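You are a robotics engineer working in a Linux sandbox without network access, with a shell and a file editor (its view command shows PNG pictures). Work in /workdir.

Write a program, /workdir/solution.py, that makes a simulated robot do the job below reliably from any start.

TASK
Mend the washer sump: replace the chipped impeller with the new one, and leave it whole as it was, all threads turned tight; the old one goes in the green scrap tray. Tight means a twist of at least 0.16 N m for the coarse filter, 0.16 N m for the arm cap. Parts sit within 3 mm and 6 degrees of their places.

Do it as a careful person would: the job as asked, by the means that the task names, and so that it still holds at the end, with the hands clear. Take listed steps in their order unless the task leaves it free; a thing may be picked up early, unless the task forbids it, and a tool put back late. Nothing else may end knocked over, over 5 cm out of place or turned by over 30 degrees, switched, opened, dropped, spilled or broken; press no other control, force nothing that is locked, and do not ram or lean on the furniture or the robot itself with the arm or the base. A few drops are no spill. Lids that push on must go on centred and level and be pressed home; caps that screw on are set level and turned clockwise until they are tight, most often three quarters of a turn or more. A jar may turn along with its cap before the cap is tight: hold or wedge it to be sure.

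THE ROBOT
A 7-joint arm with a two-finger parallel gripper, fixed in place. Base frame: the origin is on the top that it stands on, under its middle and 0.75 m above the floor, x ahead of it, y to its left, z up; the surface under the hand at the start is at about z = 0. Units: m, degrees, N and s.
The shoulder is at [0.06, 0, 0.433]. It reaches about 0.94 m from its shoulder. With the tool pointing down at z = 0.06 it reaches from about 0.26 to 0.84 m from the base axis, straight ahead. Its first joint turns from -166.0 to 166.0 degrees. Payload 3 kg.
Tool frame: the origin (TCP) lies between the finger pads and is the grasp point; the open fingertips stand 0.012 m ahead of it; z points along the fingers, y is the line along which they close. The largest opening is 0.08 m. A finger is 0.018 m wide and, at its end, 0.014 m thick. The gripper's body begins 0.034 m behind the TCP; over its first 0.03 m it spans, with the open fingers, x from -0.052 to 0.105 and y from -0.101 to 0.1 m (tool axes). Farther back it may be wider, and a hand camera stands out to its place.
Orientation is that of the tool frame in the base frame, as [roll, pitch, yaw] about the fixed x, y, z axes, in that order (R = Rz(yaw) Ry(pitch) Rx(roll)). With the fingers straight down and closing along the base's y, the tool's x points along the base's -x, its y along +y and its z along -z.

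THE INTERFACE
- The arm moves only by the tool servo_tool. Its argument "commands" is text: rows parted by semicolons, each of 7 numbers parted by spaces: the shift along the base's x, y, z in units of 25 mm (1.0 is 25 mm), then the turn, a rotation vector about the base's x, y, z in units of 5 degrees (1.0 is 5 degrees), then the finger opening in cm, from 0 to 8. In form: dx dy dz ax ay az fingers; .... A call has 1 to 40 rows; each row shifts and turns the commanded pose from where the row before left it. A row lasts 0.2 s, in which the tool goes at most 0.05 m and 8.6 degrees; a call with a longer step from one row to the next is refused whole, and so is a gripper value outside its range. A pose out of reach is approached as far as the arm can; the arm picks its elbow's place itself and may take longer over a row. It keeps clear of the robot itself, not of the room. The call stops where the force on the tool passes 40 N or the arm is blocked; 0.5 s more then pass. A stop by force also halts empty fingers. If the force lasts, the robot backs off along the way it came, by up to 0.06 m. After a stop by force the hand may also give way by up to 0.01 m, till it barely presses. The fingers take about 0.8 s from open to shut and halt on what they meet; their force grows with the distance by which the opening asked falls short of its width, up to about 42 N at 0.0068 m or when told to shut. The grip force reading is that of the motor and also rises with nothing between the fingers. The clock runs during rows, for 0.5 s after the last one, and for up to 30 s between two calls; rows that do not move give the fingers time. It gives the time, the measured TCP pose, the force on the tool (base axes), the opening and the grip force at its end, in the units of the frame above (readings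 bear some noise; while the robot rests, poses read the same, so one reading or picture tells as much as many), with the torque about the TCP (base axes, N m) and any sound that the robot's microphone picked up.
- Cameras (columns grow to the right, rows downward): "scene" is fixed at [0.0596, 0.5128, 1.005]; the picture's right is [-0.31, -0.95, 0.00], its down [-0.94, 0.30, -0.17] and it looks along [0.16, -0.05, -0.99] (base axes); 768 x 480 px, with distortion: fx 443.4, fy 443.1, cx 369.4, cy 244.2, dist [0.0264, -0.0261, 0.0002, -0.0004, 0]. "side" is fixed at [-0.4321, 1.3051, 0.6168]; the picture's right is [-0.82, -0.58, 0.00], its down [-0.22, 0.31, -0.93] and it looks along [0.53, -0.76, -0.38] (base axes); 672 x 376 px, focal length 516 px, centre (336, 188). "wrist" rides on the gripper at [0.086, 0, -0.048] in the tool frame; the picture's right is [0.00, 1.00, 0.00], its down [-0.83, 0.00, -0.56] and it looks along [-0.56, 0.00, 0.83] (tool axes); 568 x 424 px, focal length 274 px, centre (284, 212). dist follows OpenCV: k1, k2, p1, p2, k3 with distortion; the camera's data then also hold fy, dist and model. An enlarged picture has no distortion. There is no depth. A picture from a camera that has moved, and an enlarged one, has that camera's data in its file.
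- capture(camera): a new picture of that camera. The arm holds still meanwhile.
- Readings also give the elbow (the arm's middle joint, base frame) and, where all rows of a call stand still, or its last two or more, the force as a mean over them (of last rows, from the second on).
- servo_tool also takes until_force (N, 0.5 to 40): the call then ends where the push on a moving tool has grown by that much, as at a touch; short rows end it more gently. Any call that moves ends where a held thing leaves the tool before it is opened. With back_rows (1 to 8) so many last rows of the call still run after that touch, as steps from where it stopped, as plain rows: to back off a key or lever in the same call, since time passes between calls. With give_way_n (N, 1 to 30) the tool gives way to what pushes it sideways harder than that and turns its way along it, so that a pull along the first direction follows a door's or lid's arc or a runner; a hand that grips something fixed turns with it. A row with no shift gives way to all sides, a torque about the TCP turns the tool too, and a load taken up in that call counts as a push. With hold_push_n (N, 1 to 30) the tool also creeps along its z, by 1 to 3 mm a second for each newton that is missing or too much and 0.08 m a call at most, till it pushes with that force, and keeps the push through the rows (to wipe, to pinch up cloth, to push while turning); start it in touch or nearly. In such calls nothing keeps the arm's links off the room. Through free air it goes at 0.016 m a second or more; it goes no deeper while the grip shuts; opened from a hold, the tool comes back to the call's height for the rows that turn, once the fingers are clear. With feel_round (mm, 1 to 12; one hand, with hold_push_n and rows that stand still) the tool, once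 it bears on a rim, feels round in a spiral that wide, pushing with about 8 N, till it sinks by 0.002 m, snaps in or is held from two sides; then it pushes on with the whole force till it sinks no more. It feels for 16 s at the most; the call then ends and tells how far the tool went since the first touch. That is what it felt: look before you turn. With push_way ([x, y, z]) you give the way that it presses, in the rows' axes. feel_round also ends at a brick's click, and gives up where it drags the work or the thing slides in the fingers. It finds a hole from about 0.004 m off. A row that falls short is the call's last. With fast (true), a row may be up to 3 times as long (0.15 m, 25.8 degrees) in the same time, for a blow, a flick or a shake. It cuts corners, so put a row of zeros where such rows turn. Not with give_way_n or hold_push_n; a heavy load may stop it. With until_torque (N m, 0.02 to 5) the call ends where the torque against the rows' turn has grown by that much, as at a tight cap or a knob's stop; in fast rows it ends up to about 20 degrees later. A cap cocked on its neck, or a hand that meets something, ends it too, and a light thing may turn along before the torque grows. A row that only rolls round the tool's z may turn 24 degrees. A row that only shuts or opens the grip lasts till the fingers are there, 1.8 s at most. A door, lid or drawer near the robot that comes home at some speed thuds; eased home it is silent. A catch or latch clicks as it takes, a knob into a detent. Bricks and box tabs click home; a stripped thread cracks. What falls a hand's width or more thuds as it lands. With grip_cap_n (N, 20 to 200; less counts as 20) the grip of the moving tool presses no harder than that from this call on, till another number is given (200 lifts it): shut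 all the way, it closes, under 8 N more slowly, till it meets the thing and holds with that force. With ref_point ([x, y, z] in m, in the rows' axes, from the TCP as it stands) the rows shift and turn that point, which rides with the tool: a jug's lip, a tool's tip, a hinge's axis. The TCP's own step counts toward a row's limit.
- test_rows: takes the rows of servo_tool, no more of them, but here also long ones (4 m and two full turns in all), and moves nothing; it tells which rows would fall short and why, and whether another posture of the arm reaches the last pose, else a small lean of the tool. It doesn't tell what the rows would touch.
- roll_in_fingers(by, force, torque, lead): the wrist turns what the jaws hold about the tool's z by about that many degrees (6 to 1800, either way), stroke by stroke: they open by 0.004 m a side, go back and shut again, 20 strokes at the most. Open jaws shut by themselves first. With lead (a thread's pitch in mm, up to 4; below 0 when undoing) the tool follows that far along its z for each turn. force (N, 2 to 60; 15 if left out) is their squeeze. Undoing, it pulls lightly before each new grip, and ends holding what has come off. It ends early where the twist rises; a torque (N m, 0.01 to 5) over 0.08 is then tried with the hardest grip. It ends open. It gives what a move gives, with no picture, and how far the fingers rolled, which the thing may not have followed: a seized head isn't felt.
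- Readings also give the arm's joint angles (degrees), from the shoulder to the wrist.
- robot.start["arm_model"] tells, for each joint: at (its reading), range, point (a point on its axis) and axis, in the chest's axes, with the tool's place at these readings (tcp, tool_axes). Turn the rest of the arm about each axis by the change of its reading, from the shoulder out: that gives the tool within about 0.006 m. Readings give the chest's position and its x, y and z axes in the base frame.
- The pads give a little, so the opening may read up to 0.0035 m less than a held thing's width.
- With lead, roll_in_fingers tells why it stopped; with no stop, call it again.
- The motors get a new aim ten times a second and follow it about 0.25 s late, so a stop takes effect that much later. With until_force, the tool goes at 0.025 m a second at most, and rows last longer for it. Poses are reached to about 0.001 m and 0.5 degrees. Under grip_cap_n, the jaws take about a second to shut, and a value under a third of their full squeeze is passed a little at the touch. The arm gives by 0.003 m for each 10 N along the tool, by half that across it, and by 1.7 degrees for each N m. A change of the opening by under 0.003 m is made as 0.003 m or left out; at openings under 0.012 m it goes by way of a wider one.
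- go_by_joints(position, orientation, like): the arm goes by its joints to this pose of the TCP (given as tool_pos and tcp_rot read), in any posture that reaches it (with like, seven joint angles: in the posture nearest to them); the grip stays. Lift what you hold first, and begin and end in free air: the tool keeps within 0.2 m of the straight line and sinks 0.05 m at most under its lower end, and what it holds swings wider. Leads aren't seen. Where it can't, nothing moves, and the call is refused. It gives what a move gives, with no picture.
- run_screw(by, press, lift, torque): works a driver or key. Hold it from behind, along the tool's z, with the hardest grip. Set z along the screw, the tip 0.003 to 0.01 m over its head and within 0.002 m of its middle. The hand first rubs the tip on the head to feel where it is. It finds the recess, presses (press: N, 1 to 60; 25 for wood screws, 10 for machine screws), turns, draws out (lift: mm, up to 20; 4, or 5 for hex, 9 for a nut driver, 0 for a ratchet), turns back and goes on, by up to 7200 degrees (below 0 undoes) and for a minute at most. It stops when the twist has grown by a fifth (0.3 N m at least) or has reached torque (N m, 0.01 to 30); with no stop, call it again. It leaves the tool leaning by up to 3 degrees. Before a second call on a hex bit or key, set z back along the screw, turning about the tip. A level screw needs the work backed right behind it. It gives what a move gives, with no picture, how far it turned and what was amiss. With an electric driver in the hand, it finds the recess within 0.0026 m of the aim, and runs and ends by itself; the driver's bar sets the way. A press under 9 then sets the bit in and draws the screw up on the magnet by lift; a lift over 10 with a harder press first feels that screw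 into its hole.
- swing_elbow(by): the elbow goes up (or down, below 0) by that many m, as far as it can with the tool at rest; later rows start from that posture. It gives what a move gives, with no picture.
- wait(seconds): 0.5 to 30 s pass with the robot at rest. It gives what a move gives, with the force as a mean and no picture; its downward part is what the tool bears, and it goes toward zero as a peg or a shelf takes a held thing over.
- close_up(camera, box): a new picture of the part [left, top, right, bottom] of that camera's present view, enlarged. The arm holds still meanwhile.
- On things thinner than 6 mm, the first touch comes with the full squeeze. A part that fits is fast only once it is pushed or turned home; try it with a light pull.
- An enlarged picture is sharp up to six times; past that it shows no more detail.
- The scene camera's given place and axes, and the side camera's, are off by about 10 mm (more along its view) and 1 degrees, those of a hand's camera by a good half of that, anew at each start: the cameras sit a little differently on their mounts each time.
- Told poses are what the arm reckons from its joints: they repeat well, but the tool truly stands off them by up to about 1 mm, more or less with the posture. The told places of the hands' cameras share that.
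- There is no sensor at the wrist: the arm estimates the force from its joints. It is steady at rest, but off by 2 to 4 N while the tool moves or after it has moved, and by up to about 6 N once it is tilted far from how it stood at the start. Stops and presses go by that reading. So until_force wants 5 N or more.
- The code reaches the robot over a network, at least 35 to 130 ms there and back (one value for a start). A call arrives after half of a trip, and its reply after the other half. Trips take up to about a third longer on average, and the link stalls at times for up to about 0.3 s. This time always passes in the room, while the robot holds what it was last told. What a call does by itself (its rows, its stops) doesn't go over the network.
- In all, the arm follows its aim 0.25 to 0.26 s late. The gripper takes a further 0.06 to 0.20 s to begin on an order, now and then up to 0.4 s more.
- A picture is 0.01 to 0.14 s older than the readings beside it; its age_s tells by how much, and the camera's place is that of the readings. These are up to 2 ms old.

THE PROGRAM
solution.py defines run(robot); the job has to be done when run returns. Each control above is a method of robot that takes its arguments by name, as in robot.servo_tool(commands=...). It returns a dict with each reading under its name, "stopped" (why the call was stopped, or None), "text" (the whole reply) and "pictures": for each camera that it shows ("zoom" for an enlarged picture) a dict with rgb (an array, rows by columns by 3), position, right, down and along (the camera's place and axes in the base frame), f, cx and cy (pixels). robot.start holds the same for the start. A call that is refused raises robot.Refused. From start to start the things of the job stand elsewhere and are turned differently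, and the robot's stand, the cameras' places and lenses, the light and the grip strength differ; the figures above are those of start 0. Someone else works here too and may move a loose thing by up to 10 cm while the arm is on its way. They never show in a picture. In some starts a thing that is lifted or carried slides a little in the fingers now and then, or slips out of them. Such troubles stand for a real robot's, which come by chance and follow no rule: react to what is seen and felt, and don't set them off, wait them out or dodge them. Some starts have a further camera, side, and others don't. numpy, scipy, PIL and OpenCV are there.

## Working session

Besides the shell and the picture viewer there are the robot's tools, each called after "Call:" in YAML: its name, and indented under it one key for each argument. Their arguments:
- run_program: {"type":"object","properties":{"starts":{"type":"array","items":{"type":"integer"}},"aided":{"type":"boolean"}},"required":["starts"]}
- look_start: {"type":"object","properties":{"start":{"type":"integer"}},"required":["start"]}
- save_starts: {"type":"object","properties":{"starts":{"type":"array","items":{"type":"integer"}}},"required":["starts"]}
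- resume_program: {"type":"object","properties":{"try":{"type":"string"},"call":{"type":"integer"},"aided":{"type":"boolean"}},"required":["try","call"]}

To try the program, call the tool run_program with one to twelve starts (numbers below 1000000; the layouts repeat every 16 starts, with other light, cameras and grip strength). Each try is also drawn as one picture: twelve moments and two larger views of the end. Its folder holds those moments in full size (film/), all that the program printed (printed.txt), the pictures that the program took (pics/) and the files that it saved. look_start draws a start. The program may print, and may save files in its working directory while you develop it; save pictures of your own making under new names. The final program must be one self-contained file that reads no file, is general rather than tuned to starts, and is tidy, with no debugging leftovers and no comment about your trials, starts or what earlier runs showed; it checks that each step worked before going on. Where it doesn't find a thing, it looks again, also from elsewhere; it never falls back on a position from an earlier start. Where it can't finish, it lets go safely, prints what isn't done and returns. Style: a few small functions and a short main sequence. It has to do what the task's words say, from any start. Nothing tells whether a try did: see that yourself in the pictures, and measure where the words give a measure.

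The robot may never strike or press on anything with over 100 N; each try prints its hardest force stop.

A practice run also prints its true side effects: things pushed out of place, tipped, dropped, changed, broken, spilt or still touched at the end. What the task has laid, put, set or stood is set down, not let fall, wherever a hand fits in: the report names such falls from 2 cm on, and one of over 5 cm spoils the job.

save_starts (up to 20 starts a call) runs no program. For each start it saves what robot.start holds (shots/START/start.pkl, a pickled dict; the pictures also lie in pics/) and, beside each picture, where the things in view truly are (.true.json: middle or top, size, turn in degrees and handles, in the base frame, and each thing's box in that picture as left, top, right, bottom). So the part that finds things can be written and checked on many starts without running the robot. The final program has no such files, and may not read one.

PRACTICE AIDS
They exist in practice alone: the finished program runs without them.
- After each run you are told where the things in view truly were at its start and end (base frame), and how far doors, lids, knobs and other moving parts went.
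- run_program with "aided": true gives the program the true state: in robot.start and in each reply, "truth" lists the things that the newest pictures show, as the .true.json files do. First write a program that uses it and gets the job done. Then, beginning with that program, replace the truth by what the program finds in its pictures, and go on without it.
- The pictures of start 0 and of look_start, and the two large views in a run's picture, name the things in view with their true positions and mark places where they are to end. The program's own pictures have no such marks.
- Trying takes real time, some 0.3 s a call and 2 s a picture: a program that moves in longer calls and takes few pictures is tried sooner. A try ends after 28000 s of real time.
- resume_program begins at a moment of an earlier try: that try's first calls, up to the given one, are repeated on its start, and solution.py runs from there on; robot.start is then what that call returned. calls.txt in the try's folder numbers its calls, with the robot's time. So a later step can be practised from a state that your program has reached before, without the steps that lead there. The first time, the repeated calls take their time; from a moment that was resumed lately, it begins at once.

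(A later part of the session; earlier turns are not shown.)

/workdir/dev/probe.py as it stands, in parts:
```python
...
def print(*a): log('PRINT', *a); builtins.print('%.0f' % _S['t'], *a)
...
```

```bash
cd /workdir/dev; grep -A62 "DROPPED coarse" ../runs/044_start320/log.txt | cut -c1-210 | head -64
```

```text
 422.3 c139      DROPPED coarse filter tool [  4. -38. 153.]
 426.8 c140  PRINT Trying again: the coarse filter slipped out of the fingers
 426.8 c140  > let_go 
 431.3 c143    STOP go_by_joints None [42.3, 1.7, 14.5, 154.9, -1.3, 23.3, -104.0]
 431.3 c143    = jump (4.0 -37.8 219.4 y-108.1 t179.7) -> None   
 431.3 c143  < let_go -> None   
 436.8 c146  PIC 25 wrist (-0.3 -20.4 218.6 y89.9 t179.9) [46.1, 3.6, 9.0, 152.3, -1.8, 24.2, 56.8]
 436.8 c146     truth coarse filter [  3.9 -36.6  62.8] yaw 87 tilt 0
 436.8 c146  = sieve_view  -> n1028 (0.3 0.0 68.0 y0.0 t0.1)   
 436.8 c146  > take_off coarse filter(4.0 -37.8 121.0 y-198.1 t0.2)
 436.8 c146    > look_round 
 441.1 c149      PIC 26 wrist (-258.9 -338.3 192.6 y89.9 t179.8) [82.9, 31.4, 14.6, 113.6, -12.5, 36.5, 105.6]
 441.1 c149      = fit arm cap(-339.5 -269.5 0.4 y0.2 t0.0) -> q0.42 n77 (-339.9 -269.9 0.1 y0.2 t0.0)   
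 441.1 c149      = fit spray arm(-201.2 -369.8 -0.9 y-179.5 t0.0) -> q0.50 n370 (-200.7 -369.2 -0.2 y-179.5 t0.0)   
 441.1 c149      = fit bearing ring(-271.0 -269.8 -0.2 y-0.1 t0.0) -> q0.55 n103 (-270.2 -269.9 -0.1 y-0.1 t0.0)   
 441.1 c149      = fit new impeller(-223.1 -197.7 9.9 y-155.1 t27.6) -> q0.45 n149 (-223.3 -197.5 9.7 y-154.4 t28.2)   
 441.1 c149    < look_round -> None   
 441.1 c149    > locate coarse filter(4.0 -37.8 121.0 y-198.1 t0.2)
 445.1 c152      PIC 27 wrist (4.2 -130.6 238.5 y-269.9 t179.8) [58.4, -8.1, 11.7, 162.4, 3.5, 25.4, 66.8]
 445.1 c152      = search coarse filter(4.0 -37.8 121.0 y-198.1 t0.2) -> (5.0 -34.3 27.3 y0.1 t1.0) [10.6s]  
 457.8 c155      PIC 28 wrist (4.6 -35.0 153.4 y-269.9 t179.9) [50.5, 14.4, 4.8, 153.1, -5.7, 12.6, 60.7]
 457.8 c155      = fit coarse filter(5.0 -34.3 27.3 y0.1 t0.0) -> q0.43 n137 (4.3 -36.1 28.2 y0.1 t0.0)   
 457.8 c155    < locate -> True [11.0s]  
 457.8 c155    > take coarse filter(4.3 -36.1 28.2 y0.1 t0.0)
 462.4 c158      = lower (4.3 -36.0 100.2 y-270.0 t180.0) 12 -> 0.23   
 489.7 c162      ROLL -43.0 [51.4, 25.1, 2.5, 150.0, -14.0, 5.2, 49.7] [0.2844, 0.343, 0.1018] [-179.8, 0.1, -162.1] 0.09
 489.7 c162      STOP roll_in_fingers it turns too hard, or the strokes slip, at about 1.12 N m [51.4, 25.1, 2.5, 150.0, -14.0, 5.2, 49.7]
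 489.7 c162      = screw coarse filter(4.3 -36.0 28.2 y0.0 t0.0) -1080.00 -> -43.00  it turns too hard, or the strokes slip, at about 1 
 490.9 c163  PRINT Trying again: the coarse filter did not come off its thread
 490.9 c163  > let_go 
 492.7 c164  < let_go -> None   
 494.4 c167  PIC 29 wrist (-0.3 -19.5 200.2 y89.9 t179.8) [43.7, 7.0, 10.8, 152.1, -4.0, 21.0, 58.2]
 494.4 c167     truth coarse filter [  3.9 -36.6  62.8] yaw 85 tilt 0
 494.4 c167  = sieve_view  -> n1031 (0.6 -0.2 68.2 y0.1 t0.1)   
 494.4 c167  > take_off coarse filter(4.3 -36.0 28.2 y0.0 t0.0)
 494.4 c167    > look_round 
 498.6 c170      PIC 30 wrist (-258.2 -338.8 192.8 y-269.7 t179.8) [80.7, 31.6, 16.9, 113.7, -14.4, 36.6, 106.5]
 498.6 c170      = fit arm cap(-339.5 -269.5 0.4 y0.2 t0.0) -> q0.41 n76 (-340.2 -270.1 -0.2 y0.2 t0.0)   
 498.6 c170      = fit spray arm(-201.2 -369.8 -0.9 y-179.5 t0.0) -> q0.50 n369 (-200.8 -369.6 0.0 y-179.5 t0.0)   
 498.6 c170      = fit bearing ring(-271.0 -269.8 -0.2 y-0.1 t0.0) -> q0.57 n102 (-270.5 -270.2 -0.0 y-0.1 t0.0)   
 498.6 c170      = fit new impeller(-223.1 -197.7 9.9 y-155.1 t27.6) -> q0.45 n144 (-223.4 -198.4 10.3 y-154.6 t27.9)   
 498.6 c170    < look_round -> None   
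 498.6 c170    > locate coarse filter(4.3 -36.0 28.2 y0.0 t0.0)
 503.3 c173      PIC 31 wrist (4.0 -35.7 153.8 y89.9 t179.8) [44.1, 14.6, 10.1, 152.9, -12.0, 12.9, 65.7]
 503.3 c173      = fit coarse filter(4.3 -36.0 28.2 y0.0 t0.0) -> q0.43 n137 (4.3 -36.1 28.2 y0.0 t0.0)   
 503.3 c173    < locate -> True   
 503.3 c173    > take coarse filter(4.3 -36.1 28.2 y0.0 t0.0)
 507.9 c176      = lower (4.6 -36.2 100.2 y-269.9 t180.0) 12 -> 0.28   
 533.7 c180      ROLL -42.0 [47.4, 25.5, 4.5, 149.4, -21.8, 5.3, 56.0] [0.2863, 0.3432, 0.1012] [179.9, 0.2, -162.9] 0.12
 533.7 c180      STOP roll_in_fingers it turns too hard, or the strokes slip, at about 1.23 N m [47.4, 25.5, 4.5, 149.4, -21.8, 5.3, 56.0]
 533.7 c180      = screw coarse filter(4.6 -36.2 28.2 y0.1 t0.0) -1080.00 -> -42.00  it turns too hard, or the strokes slip, at about 1 
 534.9 c181  PRINT Trying again: the coarse filter did not come off its thread
 534.9 c181  > let_go 
 536.6 c182  < let_go -> None   
 538.3 c185  PIC 32 wrist (-0.3 -19.8 200.2 y-269.9 t179.9) [35.9, 7.2, 18.1, 152.0, -6.5, 21.3, 59.9]
 538.3 c185  = sieve_view  -> n1028 (0.5 -0.3 68.2 y0.2 t0.1)   
 538.3 c185  > locate scrap tray(-258.2 -35.1 11.6 y-110.0 t0.0)
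 541.6 c188    PIC 33 wrist (-257.6 -66.0 163.0 y-269.9 t179.8) [57.2, 38.3, 15.4, 107.1, -15.8, 36.4, 82.1]
 541.6 c188    = fit scrap tray(-258.2 -35.1 11.6 y-110.0 t0.0) -> q0.32 n339 (-257.9 -34.9 11.1 y-110.1 t0.0)   
 541.6 c188  < locate -> True   
 541.6 c188  > locate arm cap(-339.5 -269.5 0.4 y0.2 t0.0)
 544.6 c191    PIC 34 wrist (-339.6 -269.3 98.9 y89.9 t180.0) [78.8, 53.3, 13.5, 90.1, -17.5, 38.7, 100.9]
 544.6 c191    = fit arm cap(-339.5 -269.5 0.4 y0.2 t0.0) -> q0.40 n81 (-339.7 -269.6 -0.3 y0.2 t0.0)   
```

```bash
cd /workdir/dev && grep -B8 -A50 "DROPPED fine" ../runs/044_start325/log.txt | cut -c1-150 | head -58
```

```text
(no output)
```

```bash
cd /workdir/dev && grep -B12 -A22 "fine filter slipped" ../runs/044_start325/log.txt | cut -c1-200; grep -B14 "DROPPED coarse" ../runs/044_start320/log.txt | cut -c1-200; grep "ROLL\|STOP roll" ../runs/044_start320/log.txt | tail -16 | cut -c1-150; grep -A22 "DROPPED coarse" ../runs/044_start335/log.txt | grep -v "fit\|PIC" | cut -c1-170
```

```text
 643.4 c298  > put_on fine filter(-89.7 -270.3 1.6 y0.2 t0.0)
 643.4 c298    > locate fine filter(-89.7 -270.3 1.6 y0.2 t0.0)
 647.4 c301      PIC 50 wrist (-89.3 -270.6 120.6 y90.0 t179.6) [92.5, 23.1, -0.9, 146.9, 0.0, 10.0, 91.7]
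 647.4 c301      = fit fine filter(-89.7 -270.3 1.6 y0.2 t0.0) -> q0.41 n194 (-90.1 -270.3 1.0 y0.2 t0.0)   
 647.4 c301    < locate -> True   
 647.4 c301    > take fine filter(-90.1 -270.3 1.0 y0.2 t0.0)
 647.4 c301      = choose_hold fine filter(-90.1 -270.3 1.0 y0.2 t0.0) -> [(346.4 -319.8 61.2 y-180.0 t180.0) 58]   
 652.5 c304      = lower (-90.1 -270.3 62.0 y-269.8 t180.0) 12 -> -0.02   
 655.2 c306      = pull 10 -> [9.70 2.40]   z 71.5
 655.2 c306    < take -> None   
 655.2 c306    > insert fine filter(-90.1 -269.8 10.7 y0.5 t0.4)
 657.4 c309      STOP servo_tool stopped in row 4: the held thing left the tool; the commanded pose is now the measured one [78.4, 27.6, 0.7, 146.7, -1.1, 5.9, 79.9]
 657.4 c309  PRINT Trying again: the fine filter slipped out of the fingers
 657.4 c309  > let_go 
 660.7 c311  < let_go -> None   
 662.9 c314  PIC 51 wrist (0.7 -19.8 199.4 y-269.6 t179.6) [61.6, 7.1, -5.9, 152.2, 2.3, 21.1, 53.1]
 662.9 c314     truth fine filter [ 939.3 -615.  -722.8] yaw -85 tilt 84
 662.9 c314  = sieve_view  -> n1059 (1.3 0.3 68.2 y-0.2 t0.1)   
 662.9 c314  > put_on fine filter(-73.1 -182.5 32.8 y0.3 t0.4)
 662.9 c314    > locate fine filter(-73.1 -182.5 32.8 y0.3 t0.4)
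 666.0 c317      PIC 52 wrist (-72.9 -276.0 240.1 y89.7 t179.6) [79.8, -0.3, 12.4, 152.8, -0.7, 27.4, 93.1]
 666.0 c317      MOVED fine filter [ 939. -615. -723.] [ 908. -920. -723.] yaw -167 last seen 662.9
 666.0 c317         truth fine filter [ 908.2 -920.  -722.8] yaw 82 tilt 84
 666.0 c317      = search fine filter(-73.1 -182.5 32.8 y0.3 t0.4) -> (-352.3 155.7 48.7 y83.5 t116.7) [10.3s]  
 666.0 c318      SHORT row 19, 20 (row 19: the arm is stretched; short by 0.007 m and 0.0 degrees; no clear posture reaches the last pose from here; it does with the tool turned by [21.0, -21.0, 0.0] 
 683.1 c322      PIC 53 wrist (7.3 -135.6 240.6 y-149.7 t179.9) [88.6, -9.4, -20.5, 163.2, -7.9, 25.7, -44.9]
 683.1 c322      MOVED fine filter [ 908. -920. -723.] [ 853. -970. -723.] yaw -143 last seen 666.0
 683.1 c322         truth fine filter [ 853.2 -970.  -722.8] yaw -135 tilt 84
 683.1 c322      = search fine filter(-73.1 -182.5 32.8 y0.3 t0.4) -> (-157.4 -544.2 15.3 y-118.8 t83.6) [11.1s]  
 699.5 c325      PIC 54 wrist (-171.9 -569.8 108.8 y-240.2 t179.9) [110.7, 41.0, 9.5, 112.3, -13.7, 27.6, 100.3]
 699.5 c325      = search fine filter(-157.4 -544.2 15.3 y-118.8 t83.6) -> (-67.4 -567.6 12.9 y89.9 t44.6) [7.8s]  
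 699.5 c325      = fit fine filter(-67.4 -567.6 12.9 y89.9 t44.6) -> q0.21 n117 (-67.3 -567.7 13.0 y89.9 t44.6)   
 709.4 c328      PIC 55 wrist (-67.4 -546.6 123.6 y-240.2 t179.9) [111.6, 28.9, 10.7, 134.0, -16.9, 18.1, 107.2]
 709.4 c328      = search fine filter(-67.3 -567.7 13.0 y89.9 t44.6) -> (29.5 -559.9 24.5 y-269.4 t46.5) [6.9s]  
 709.4 c328      = fit fine filter(29.5 -559.9 24.5 y-269.4 t46.5) -> q0.19 n139 (29.3 -559.9 24.5 y-269.4 t46.5)   
 361.1 c124      PIC 24 wrist (-0.1 -20.4 199.3 y-269.9 t179.9) [76.7, 7.4, -20.0, 152.2, 7.3, 20.9, 49.9]
 361.1 c124      = sieve_view  -> n1032 (0.4 -0.0 68.0 y0.0 t0.1)   
 361.1 c124      = fit coarse filter(4.4 -36.0 24.0 y0.0 t0.0) -> q0.44 n134 (4.3 -36.0 24.3 y0.0 t0.0)   
 361.1 c124    < is_seated -> True   
 361.1 c124    > take coarse filter(4.3 -36.0 24.3 y0.0 t0.0)
 366.8 c127      = lower (4.4 -36.0 96.0 y-270.0 t180.0) 12 -> 0.24   
 390.7 c131      ROLL -150.0 [36.8, 27.1, 11.6, 147.5, -41.0, 7.9, -72.9] [0.2838, 0.343, 0.099] [180.0, 0.1, -19.2] -0.06
 406.3 c133      ROLL -150.0 [34.3, 27.1, 13.6, 147.1, -43.8, 9.0, -71.9] [0.2844, 0.3428, 0.1004] [179.9, 0.0, -18.2] 0.14
 419.9 c135      ROLL -150.0 [31.6, 26.2, 16.1, 147.6, -45.4, 10.0, -70.8] [0.2834, 0.3429, 0.107] [-179.9, -0.1, -18.1] -0.07
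 419.9 c135      STOP roll_in_fingers it has come off its thread and is still held [31.6, 26.2, 16.1, 147.6, -45.4, 10.0, -70.8]
 419.9 c135      = screw coarse filter(4.4 -36.0 24.0 y0.0 t0.0) -1080.00 -> -450.00  it has come off its thread and is still held 
 422.3 c137      = pull 10 -> [9.90 -1.10]   z 116.7
 422.3 c137    < take -> None   
 422.3 c137    > park coarse filter(4.0 -37.3 43.5 y-198.1 t0.1)
 422.3 c139      DROPPED coarse filter tool [  4. -38. 153.]
 533.7 c180      STOP roll_in_fingers it turns too hard, or the strokes slip, at about 1.23 N m [47.4, 25.5, 4.5, 149.4, -21.8, 5.3, 56.0]
 614.0 c216      ROLL -42.0 [46.1, 25.6, 5.3, 149.4, -24.7, 5.5, 58.1] [0.2845, 0.3426, 0.1007] [179.9, 0.1, -162.6] 0.02
 614.0 c216      STOP roll_in_fingers it turns too hard, or the strokes slip, at about 1.24 N m [46.1, 25.6, 5.3, 149.4, -24.7, 5.5, 58.1]
 658.7 c234      ROLL -42.0 [40.8, 26.0, 9.0, 148.4, -32.5, 7.3, 63.2] [0.2852, 0.3427, 0.1013] [-179.9, -0.2, -162.0] 0.21
 658.7 c234      STOP roll_in_fingers it turns too hard, or the strokes slip, at about 1.13 N m [40.8, 26.0, 9.0, 148.4, -32.5, 7.3, 63.2]
 703.0 c252      ROLL -42.0 [43.3, 25.9, 6.6, 148.8, -32.1, 6.0, 63.4] [0.2858, 0.3415, 0.1009] [180.0, 0.5, -162.1] -0.04
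 703.0 c252      STOP roll_in_fingers it turns too hard, or the strokes slip, at about 1.25 N m [43.3, 25.9, 6.6, 148.8, -32.1, 6.0, 63.4]
 783.0 c288      ROLL -42.0 [43.0, 25.9, 6.9, 149.0, -32.9, 5.9, 64.3] [0.2837, 0.3414, 0.1007] [180.0, 0.4, -162.3] -0.05
 783.0 c288      STOP roll_in_fingers it turns too hard, or the strokes slip, at about 1.29 N m [43.0, 25.9, 6.9, 149.0, -32.9, 5.9, 64.3]
 827.5 c306      ROLL -42.0 [41.8, 25.9, 7.9, 148.7, -32.4, 6.5, 63.8] [0.2856, 0.3415, 0.101] [-180.0, 0.1, -162.6] 0.1
 827.5 c306      STOP roll_in_fingers it turns too hard, or the strokes slip, at about 1.22 N m [41.8, 25.9, 7.9, 148.7, -32.4, 6.5, 63.8]
 871.9 c324      ROLL -42.0 [42.0, 25.7, 7.9, 149.0, -30.8, 6.4, 62.4] [0.2849, 0.3404, 0.1014] [179.9, -0.1, -162.7] -0.12
 871.9 c324      STOP roll_in_fingers it turns too hard, or the strokes slip, at about 1.21 N m [42.0, 25.7, 7.9, 149.0, -30.8, 6.4, 62.4]
 913.0 c342      ROLL -150.0 [14.2, 31.0, 30.5, 145.1, -64.3, 17.0, -55.5] [0.2806, 0.34, 0.103] [179.9, -0.1, -20.2] -0.02
 941.3 c344      ROLL -57.0 [43.7, 24.9, 6.7, 150.2, -30.4, 5.6, 54.6] [0.2795, 0.338, 0.1035] [180.0, 0.2, -154.5] 0.17
 941.3 c344      STOP roll_in_fingers it turns too hard, or the strokes slip, at about 1.25 N m [43.7, 24.9, 6.7, 150.2, -30.4, 5.6, 54.6]
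 438.0 c158      DROPPED coarse filter tool [  5. -36. 142.]
 442.9 c159  PRINT Trying again: the coarse filter slipped out of the fingers
 442.9 c159  > let_go 
 447.8 c162    STOP go_by_joints None [55.1, 1.8, 1.7, 154.8, 0.1, 23.4, -105.5]
 447.8 c162    = jump (5.3 -35.9 217.7 y-108.0 t179.9) -> None   
 447.8 c162  < let_go -> None   
 453.4 c165     truth coarse filter [  5.6 -35.6  62. ] yaw 87 tilt 0
 453.4 c165  = sieve_view  -> n1023 (0.9 -0.2 67.8 y0.1 t0.1)   
 453.4 c165  > take_off coarse filter(5.1 -35.8 110.0 y-198.0 t0.1)
 453.4 c165    > look_round 
 457.9 c168    < look_round -> None   
 457.9 c168    > locate coarse filter(5.1 -35.8 110.0 y-198.0 t0.1)
 462.3 c171      = search coarse filter(5.1 -35.8 110.0 y-198.0 t0.1) -> (4.9 -34.8 27.2 y0.1 t0.6) [10.8s]  
 475.5 c174    < locate -> True [11.2s]  
```

```bash
cd /workdir/dev && cat x_head.py | head -30; sed -n 155,164p ../runs/044_start320/calls.txt; cat > ../solution.py <<'E'
def show(tag, r):
    T = [t for t in r.get('truth') or [] if 'coarse' in t['name']]
    print(tag, r['tool_pos'], r['tcp_rot'], r['ft_force'], r['ft_torque'], r['gripper_width'], r['stopped'], [l for l in r['text'].splitlines() if 'sound' in l], [(t['centre'], t['yaw'], t.get('tilt')) for t in T])
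def run(robot):
    show('shut', robot.servo_tool(commands='0 0 0 0 0 0 0;0 0 0 0 0 0 0'))
    show('pic', robot.capture(camera='wrist'))
    show('pull', robot.servo_tool(commands=';'.join(['0 0 0.2 0 0 0 0'] * 2 + ['0 0 0 0 0 0 0'] * 2), until_force=25))
    show('pic', robot.capture(camera='wrist'))
E
```

```text
import numpy as np
from scipy.spatial.transform import Rotation
class X:
    def __init__(s, robot): s.r = robot; s.last = robot.start; s.f = 0; s.F0 = np.array(robot.start['ft_force'])
    def show(s, tag, r, quiet=False):
        s.last = r
        if not quiet: print(tag, np.round(np.array(r['tool_pos'])*1000, 1), r['tcp_rot'], 'F', r['ft_force'], r['ft_torque'], (r['stopped'] or '')[:60], [l for l in r['text'].splitlines() if 'sound' in l] or '')
    def mv(s, tag, rows, still=3, quiet=False, **k):
        rows = [list(r) + [0] * (6 - len(r)) for r in rows] + [[0] * 6] * still
        s.show(tag, s.r.servo_tool(commands=';'.join(' '.join('%.4f' % v for v in [*np.divide(r[:3], 25), *np.divide(r[3:], 5), s.f]) for r in rows), **k), quiet)
    def truth(s, *names):
        r = s.r.capture(camera='wrist'); print('   truth', [(t['name'][:6], t.get('centre'), t.get('yaw')) for t in r.get('truth', []) if t['name'] in names])
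    @property
    def z(s): return s.last['tool_pos'][2] * 1000
    @property
    def F(s): return s.last['ft_force'][2]
    def press(x):
        x.mv('', [(0,0,-1.5)]*20, still=0, until_force=6, quiet=True)
        x.mv('press', [(0,0,-1)]*16, still=0, until_force=28)
    def test(x, tag='test'):
        z, F = x.z, x.F
        x.mv('', [(0,0,1)]*3, quiet=True); free = x.z - z > 1.8
        print('  ', tag, 'FREE' if free else 'fast', 'dz %.1f dF %.1f' % (x.z - z, x.F - F))
        if not free: x.mv('', [(0,0,-1)]*3, quiet=True)
        return free
    def grip(x, f, **k):
        x.f = f; x.mv('', [], quiet=True, **k)
    def pos(x): return np.array(x.last['tool_pos']) * 1000
    def goto(x, p, rot=None):
        r = (Rotation.from_euler('xyz', rot, degrees=True) * Rotation.from_euler('xyz', x.last['tcp_rot'], degrees=True).inv()).as_rotvec(degrees=True) if rot is not None else np.zeros(3)
155 457.9 s capture
156 458.3 s test_rows
157 459.6 s servo_tool
158 462.4 s servo_tool
159 464.1 s servo_tool
160 465.3 s servo_tool
161 466.2 s servo_tool
162 489.7 s roll_in_fingers
163 490.9 s servo_tool
164 492.7 s servo_tool
```

Call:
resume_program:
  try: "044_start320"
  call: 158
  aided: true

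```text
start 320: the program crashed; ended at 464 s after 2 calls; force stops 0; side effects: dw coarse is still touched; picture: runs/045_start320/film.png
truly, at the start (base frame, m): new impeller middle [0.118, 0.57, 0.02], turned -70.0 degrees; flat sieve middle [0.32, 0.347, 0.08], turned -90.0 degrees; fine filter middle [0.284, 0.343, 0.053], turned -90.0 degrees; bearing ring middle [0.32, 0.271, 0.085], turned -90.0 degrees; spray arm middle [0.32, 0.271, 0.107], turned -90.0 degrees; coarse filter middle [0.284, 0.343, 0.06], turned -90.0 degrees; arm cap middle [0.32, 0.271, 0.125], turned -90.0 degrees; scrap tray top [0.285, 0.605, 0.016], turned 160.0 degrees
truly, at the end (base frame, m): new impeller middle [0.117, 0.57, 0.02], turned -70.0 degrees; flat sieve middle [0.32, 0.347, 0.08], turned -90.0 degrees; fine filter middle [0.284, 0.343, 0.053], turned -90.0 degrees; bearing ring middle [0.05, 0.617, 0.013], turned -90.0 degrees; spray arm middle [-0.05, 0.548, 0.009], turned -89.0 degrees; coarse filter middle [0.284, 0.343, 0.064], turned -3.0 degrees; arm cap middle [0.05, 0.686, 0.009], turned -136.0 degrees; scrap tray top [0.285, 0.605, 0.016], turned 160.0 degrees; washer sump middle [0.32, 0.347, 0.07], turned -90.0 degrees; dishwasher sump board middle [0.39, 0.347, 0.006], turned -90.0 degrees; leaflet middle [0.547, 0.347, 0.145], turned -90.0 degrees; green scrap tray middle [0.285, 0.605, 0.023], turned 160.0 degrees
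shut [0.2845, 0.343, 0.1017] [179.8, -0.4, -179.8] [1.2, 1.6, 3.2] [0.01, 0.1, 0.14] 0.0509 None [] [([0.284, 0.343, 0.064], -3.0, 0)]
Traceback (most recent call last):
  File "solution.py", line 6, in run
    show('pic', robot.capture(camera='wrist'))
    ~~~~^^^^^^^^^^^^^^^^^^^^^^^^^^^^^^^^^^^^^^
  File "solution.py", line 3, in show
    print(tag, r['tool_pos'], r['tcp_rot'], r['ft_force'], r['ft_torque'], r['gripper_width'], r['stopped'], [l for l in r['text'].splitlines() if 'sound' in l], [(t['centre'], t['yaw'], t.get('tilt')) for t in T])
               ~^^^^^^^^^^^^
KeyError: 'tool_pos'
```

```bash
cd /workdir/dev && cat > ../solution.py <<'E'
def show(tag, r):
    T = [t for t in r.get('truth') or [] if 'coarse' in t['name']]
    print(tag, *[r.get(k, '') for k in ('tool_pos', 'tcp_rot', 'ft_force', 'ft_torque', 'gripper_width', 'stopped')], [l for l in r['text'].splitlines() if 'sound' in l], [(t['centre'], t['yaw'], t.get('tilt')) for t in T] if tag == 'pic' else '')
def run(robot):
    show('shut', robot.servo_tool(commands='0 0 0 0 0 0 0;0 0 0 0 0 0 0'))
    show('pull', robot.servo_tool(commands=';'.join(['0 0 0.2 0 0 0 0'] * 2 + ['0 0 0 0 0 0 0'] * 2), until_force=25))
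    show('pic', robot.capture(camera='wrist'))
    show('more', robot.servo_tool(commands=';'.join(['0 0 0.2 0 0 0 0'] * 2 + ['0 0 0 0 0 0 0'] * 2), until_force=15))
    show('pic', robot.capture(camera='wrist'))
E
```

```text
(no output)
```

Call:
resume_program:
  try: "044_start320"
  call: 158
  aided: true

```text
start 320: the program ran to its end; ended at 467 s after 5 calls; force stops 0; side effects: none; picture: runs/046_start320/film.png
truly, at the start (base frame, m): new impeller middle [0.118, 0.57, 0.02], turned -70.0 degrees; flat sieve middle [0.32, 0.347, 0.08], turned -90.0 degrees; fine filter middle [0.284, 0.343, 0.053], turned -90.0 degrees; bearing ring middle [0.32, 0.271, 0.085], turned -90.0 degrees; spray arm middle [0.32, 0.271, 0.107], turned -90.0 degrees; coarse filter middle [0.284, 0.343, 0.06], turned -90.0 degrees; arm cap middle [0.32, 0.271, 0.125], turned -90.0 degrees; scrap tray top [0.285, 0.605, 0.016], turned 160.0 degrees
truly, at the end (base frame, m): new impeller middle [0.117, 0.57, 0.02], turned -70.0 degrees; flat sieve middle [0.319, 0.346, 0.08], turned -90.0 degrees; fine filter middle [0.283, 0.341, 0.053], turned -90.0 degrees; bearing ring middle [0.05, 0.617, 0.013], turned -90.0 degrees; spray arm middle [-0.05, 0.548, 0.009], turned -89.0 degrees; coarse filter middle [0.283, 0.342, 0.064], turned -5.0 degrees; arm cap middle [0.05, 0.686, 0.009], turned -136.0 degrees; scrap tray top [0.285, 0.605, 0.016], turned 160.0 degrees; washer sump middle [0.319, 0.346, 0.07], turned -90.0 degrees; dishwasher sump board middle [0.39, 0.347, 0.006], turned -90.0 degrees; leaflet middle [0.547, 0.347, 0.145], turned -90.0 degrees; green scrap tray middle [0.285, 0.605, 0.023], turned 160.0 degrees
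shut [0.2845, 0.343, 0.1017] [179.8, -0.4, -179.8] [1.2, 1.6, 3.2] [0.01, 0.1, 0.14] 0.0509 None [] 
pull [0.2846, 0.343, 0.1112] [179.8, -0.4, -179.8] [-0.1, -0.7, -0.3] [-0.16, -0.02, -0.1] 0.0509 None [] 
pic      None [] [([0.284, 0.343, 0.073], -3.0, 0)]
more [0.284, 0.3423, 0.1211] [179.8, -0.4, -179.8] [-0.1, 0.2, -0.4] [-0.06, -0.01, 0.05] 0.0311 stopped in row 4: the held thing left the tool; the commanded pose is now the measured one [] 
pic      None [] [([0.283, 0.342, 0.064], -5.0, 0)]
```

```bash
cd /workdir/dev && cat > ../solution.py <<'E'
def show(tag, r):
    T = [t for t in r.get('truth') or [] if any(n in t['name'] for n in ('coarse', 'fine', 'sieve', 'washer sump m'))]
    print(tag, *[r.get(k, '') for k in ('tool_pos', 'ft_force', 'ft_torque', 'gripper_width', 'stopped')], [l for l in r['text'].splitlines() if 'sound' in l] or '', [(t['name'][:4], t['centre'], t['yaw'], t.get('tilt')) for t in T] if tag == 'pic' else '')
def run(robot):
    show('pic', robot.capture(camera='wrist'))
    show('shut', robot.servo_tool(commands='0 0 0 0 0 0 0;0 0 0 0 0 0 0'))
    for i in range(6):
        show('pull', robot.servo_tool(commands=';'.join(['0 0 0.2 0 0 0 0'] * (1 + 2 * (i > 3)) + ['0 0 0 0 0 0 0'] * 2), until_force=25))
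        show('pic', robot.capture(camera='wrist'))
E
```

```text
(no output)
```

Call:
resume_program:
  try: "044_start320"
  call: 158
  aided: true

```text
start 320: the program ran to its end; ended at 472 s after 14 calls; force stops 0; side effects: dw coarse is still touched; picture: runs/047_start320/film.png
truly, at the start (base frame, m): new impeller middle [0.118, 0.57, 0.02], turned -70.0 degrees; flat sieve middle [0.32, 0.347, 0.08], turned -90.0 degrees; fine filter middle [0.284, 0.343, 0.053], turned -90.0 degrees; bearing ring middle [0.32, 0.271, 0.085], turned -90.0 degrees; spray arm middle [0.32, 0.271, 0.107], turned -90.0 degrees; coarse filter middle [0.284, 0.343, 0.06], turned -90.0 degrees; arm cap middle [0.32, 0.271, 0.125], turned -90.0 degrees; scrap tray top [0.285, 0.605, 0.016], turned 160.0 degrees
truly, at the end (base frame, m): new impeller middle [0.117, 0.57, 0.02], turned -70.0 degrees; flat sieve middle [0.32, 0.346, 0.08], turned -90.0 degrees; fine filter middle [0.284, 0.342, 0.053], turned -90.0 degrees; bearing ring middle [0.05, 0.617, 0.013], turned -90.0 degrees; spray arm middle [-0.05, 0.548, 0.009], turned -89.0 degrees; coarse filter middle [0.284, 0.342, 0.113], turned -3.0 degrees; arm cap middle [0.05, 0.686, 0.009], turned -136.0 degrees; scrap tray top [0.285, 0.605, 0.016], turned 160.0 degrees; washer sump middle [0.32, 0.346, 0.07], turned -90.0 degrees; dishwasher sump board middle [0.39, 0.347, 0.006], turned -90.0 degrees; leaflet middle [0.547, 0.347, 0.145], turned -90.0 degrees; green scrap tray middle [0.285, 0.605, 0.023], turned 160.0 degrees
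pic     None  [('flat', [0.32, 0.347, 0.08], -90.0, 0), ('fine', [0.284, 0.343, 0.053], -90.0, 0), ('coar', [0.284, 0.343, 0.064], -3.0, 0)]
shut [0.2845, 0.343, 0.1018] [0.8, 0.3, 2.8] [-0.07, 0.13, 0.04] 0.0509 None  
pull [0.2844, 0.3428, 0.1066] [-1.7, 1.3, -0.1] [-0.25, -0.02, -0.04] 0.0509 None  
pic     None  [('flat', [0.32, 0.346, 0.08], -90.0, 0), ('fine', [0.284, 0.342, 0.053], -90.0, 0), ('coar', [0.284, 0.342, 0.069], -3.0, 0)]
pull [0.2843, 0.3427, 0.1114] [-1.6, 0.2, -0.6] [-0.11, -0.06, 0.0] 0.0509 None  
pic     None  [('flat', [0.32, 0.346, 0.08], -90.0, 0), ('fine', [0.284, 0.342, 0.053], -90.0, 0), ('coar', [0.284, 0.342, 0.073], -3.0, 0)]
pull [0.2839, 0.3426, 0.1163] [-1.4, -0.1, -1.3] [-0.02, -0.1, -0.06] 0.0509 None  
pic     None  [('flat', [0.32, 0.346, 0.08], -90.0, 0), ('fine', [0.284, 0.342, 0.053], -90.0, 0), ('coar', [0.283, 0.342, 0.078], -3.0, 0)]
pull [0.284, 0.3424, 0.1212] [-0.8, 0.6, -1.2] [-0.14, -0.04, -0.15] 0.0509 None  
pic     None  [('flat', [0.32, 0.346, 0.08], -90.0, 0), ('fine', [0.284, 0.342, 0.053], -90.0, 0), ('coar', [0.283, 0.342, 0.083], -3.0, 0)]
pull [0.2838, 0.3422, 0.1365] [0.3, 0.5, -0.3] [-0.13, 0.02, 0.09] 0.0509 None  
pic     None  [('flat', [0.32, 0.346, 0.08], -90.0, 0), ('fine', [0.284, 0.342, 0.053], -90.0, 0), ('coar', [0.283, 0.342, 0.098], -3.0, 0)]
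pull [0.2841, 0.3429, 0.1513] [0.8, -1.0, 0.2] [-0.02, 0.06, -0.04] 0.0509 None  
pic     None  [('flat', [0.32, 0.346, 0.08], -90.0, 0), ('fine', [0.284, 0.342, 0.053], -90.0, 0), ('coar', [0.284, 0.342, 0.113], -3.0, 0)]
```

Call:
resume_program:
  try: "044_start320"
  call: 162
  aided: true

```text
start 320: the program ran to its end; ended at 500 s after 14 calls; force stops 0; side effects: none; picture: runs/048_start320/film.png
truly, at the start (base frame, m): new impeller middle [0.118, 0.57, 0.02], turned -70.0 degrees; flat sieve middle [0.32, 0.347, 0.08], turned -90.0 degrees; fine filter middle [0.284, 0.343, 0.053], turned -90.0 degrees; bearing ring middle [0.32, 0.271, 0.085], turned -90.0 degrees; spray arm middle [0.32, 0.271, 0.107], turned -90.0 degrees; coarse filter middle [0.284, 0.343, 0.06], turned -90.0 degrees; arm cap middle [0.32, 0.271, 0.125], turned -90.0 degrees; scrap tray top [0.285, 0.605, 0.016], turned 160.0 degrees
truly, at the end (base frame, m): new impeller middle [0.117, 0.57, 0.02], turned -70.0 degrees; flat sieve middle [0.319, 0.346, 0.08], turned -90.0 degrees; fine filter middle [0.284, 0.342, 0.053], turned -90.0 degrees; bearing ring middle [0.05, 0.617, 0.013], turned -90.0 degrees; spray arm middle [-0.05, 0.548, 0.009], turned -89.0 degrees; coarse filter middle [0.283, 0.342, 0.064], turned 0.0 degrees; arm cap middle [0.05, 0.686, 0.009], turned -136.0 degrees; scrap tray top [0.285, 0.605, 0.016], turned 160.0 degrees; washer sump middle [0.319, 0.346, 0.07], turned -90.0 degrees; dishwasher sump board middle [0.39, 0.347, 0.006], turned -90.0 degrees; leaflet middle [0.547, 0.347, 0.145], turned -90.0 degrees; green scrap tray middle [0.285, 0.605, 0.023], turned 160.0 degrees
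pic     None  [('flat', [0.32, 0.347, 0.08], -90.0, 0), ('fine', [0.284, 0.343, 0.053], -90.0, 0), ('coar', [0.284, 0.343, 0.064], -5.0, 0)]
shut [0.2843, 0.343, 0.1019] [0.1, -0.4, 1.0] [0.04, 0.1, 0.07] 0.0506 None  
pull [0.2841, 0.343, 0.1068] [0.4, -1.5, -0.2] [0.22, 0.11, -0.07] 0.0506 None  
pic     None  [('flat', [0.319, 0.346, 0.08], -90.0, 0), ('fine', [0.283, 0.342, 0.053], -90.0, 0), ('coar', [0.284, 0.343, 0.069], -5.0, 0)]
pull [0.284, 0.3427, 0.1115] [-0.7, -0.4, -1.4] [-0.19, -0.05, -0.05] 0.0506 None  
pic     None  [('flat', [0.319, 0.346, 0.08], -90.0, 0), ('fine', [0.283, 0.342, 0.053], -90.0, 0), ('coar', [0.284, 0.342, 0.073], -5.0, 0)]
pull [0.2842, 0.3427, 0.1165] [0.2, -1.1, -0.7] [0.18, 0.14, 0.15] 0.0506 None  
pic     None  [('flat', [0.319, 0.346, 0.08], -90.0, 0), ('fine', [0.284, 0.342, 0.053], -90.0, 0), ('coar', [0.284, 0.342, 0.079], -5.0, 0)]
pull [0.2843, 0.3426, 0.1216] [-0.3, -0.6, -0.1] [-0.02, 0.07, -0.01] 0.0506 None  
pic     None  [('flat', [0.319, 0.346, 0.08], -90.0, 0), ('fine', [0.284, 0.342, 0.053], -90.0, 0), ('coar', [0.284, 0.342, 0.084], -5.0, 0)]
pull [0.284, 0.3429, 0.1368] [0.3, 1.1, -0.8] [-0.15, 0.06, -0.06] 0.0208 stopped in row 5: the held thing left the tool; the commanded pose is now the measured one  
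pic     None  [('flat', [0.319, 0.346, 0.08], -90.0, 0), ('fine', [0.284, 0.342, 0.053], -90.0, 0), ('coar', [0.283, 0.342, 0.064], 0.0, 0)]
pull [0.284, 0.3431, 0.152] [-1.0, 0.3, -1.0] [-0.12, -0.01, -0.06] 0.0 None  
pic     None  [('flat', [0.319, 0.346, 0.08], -90.0, 0), ('fine', [0.284, 0.342, 0.053], -90.0, 0), ('coar', [0.283, 0.342, 0.064], 0.0, 0)]
```

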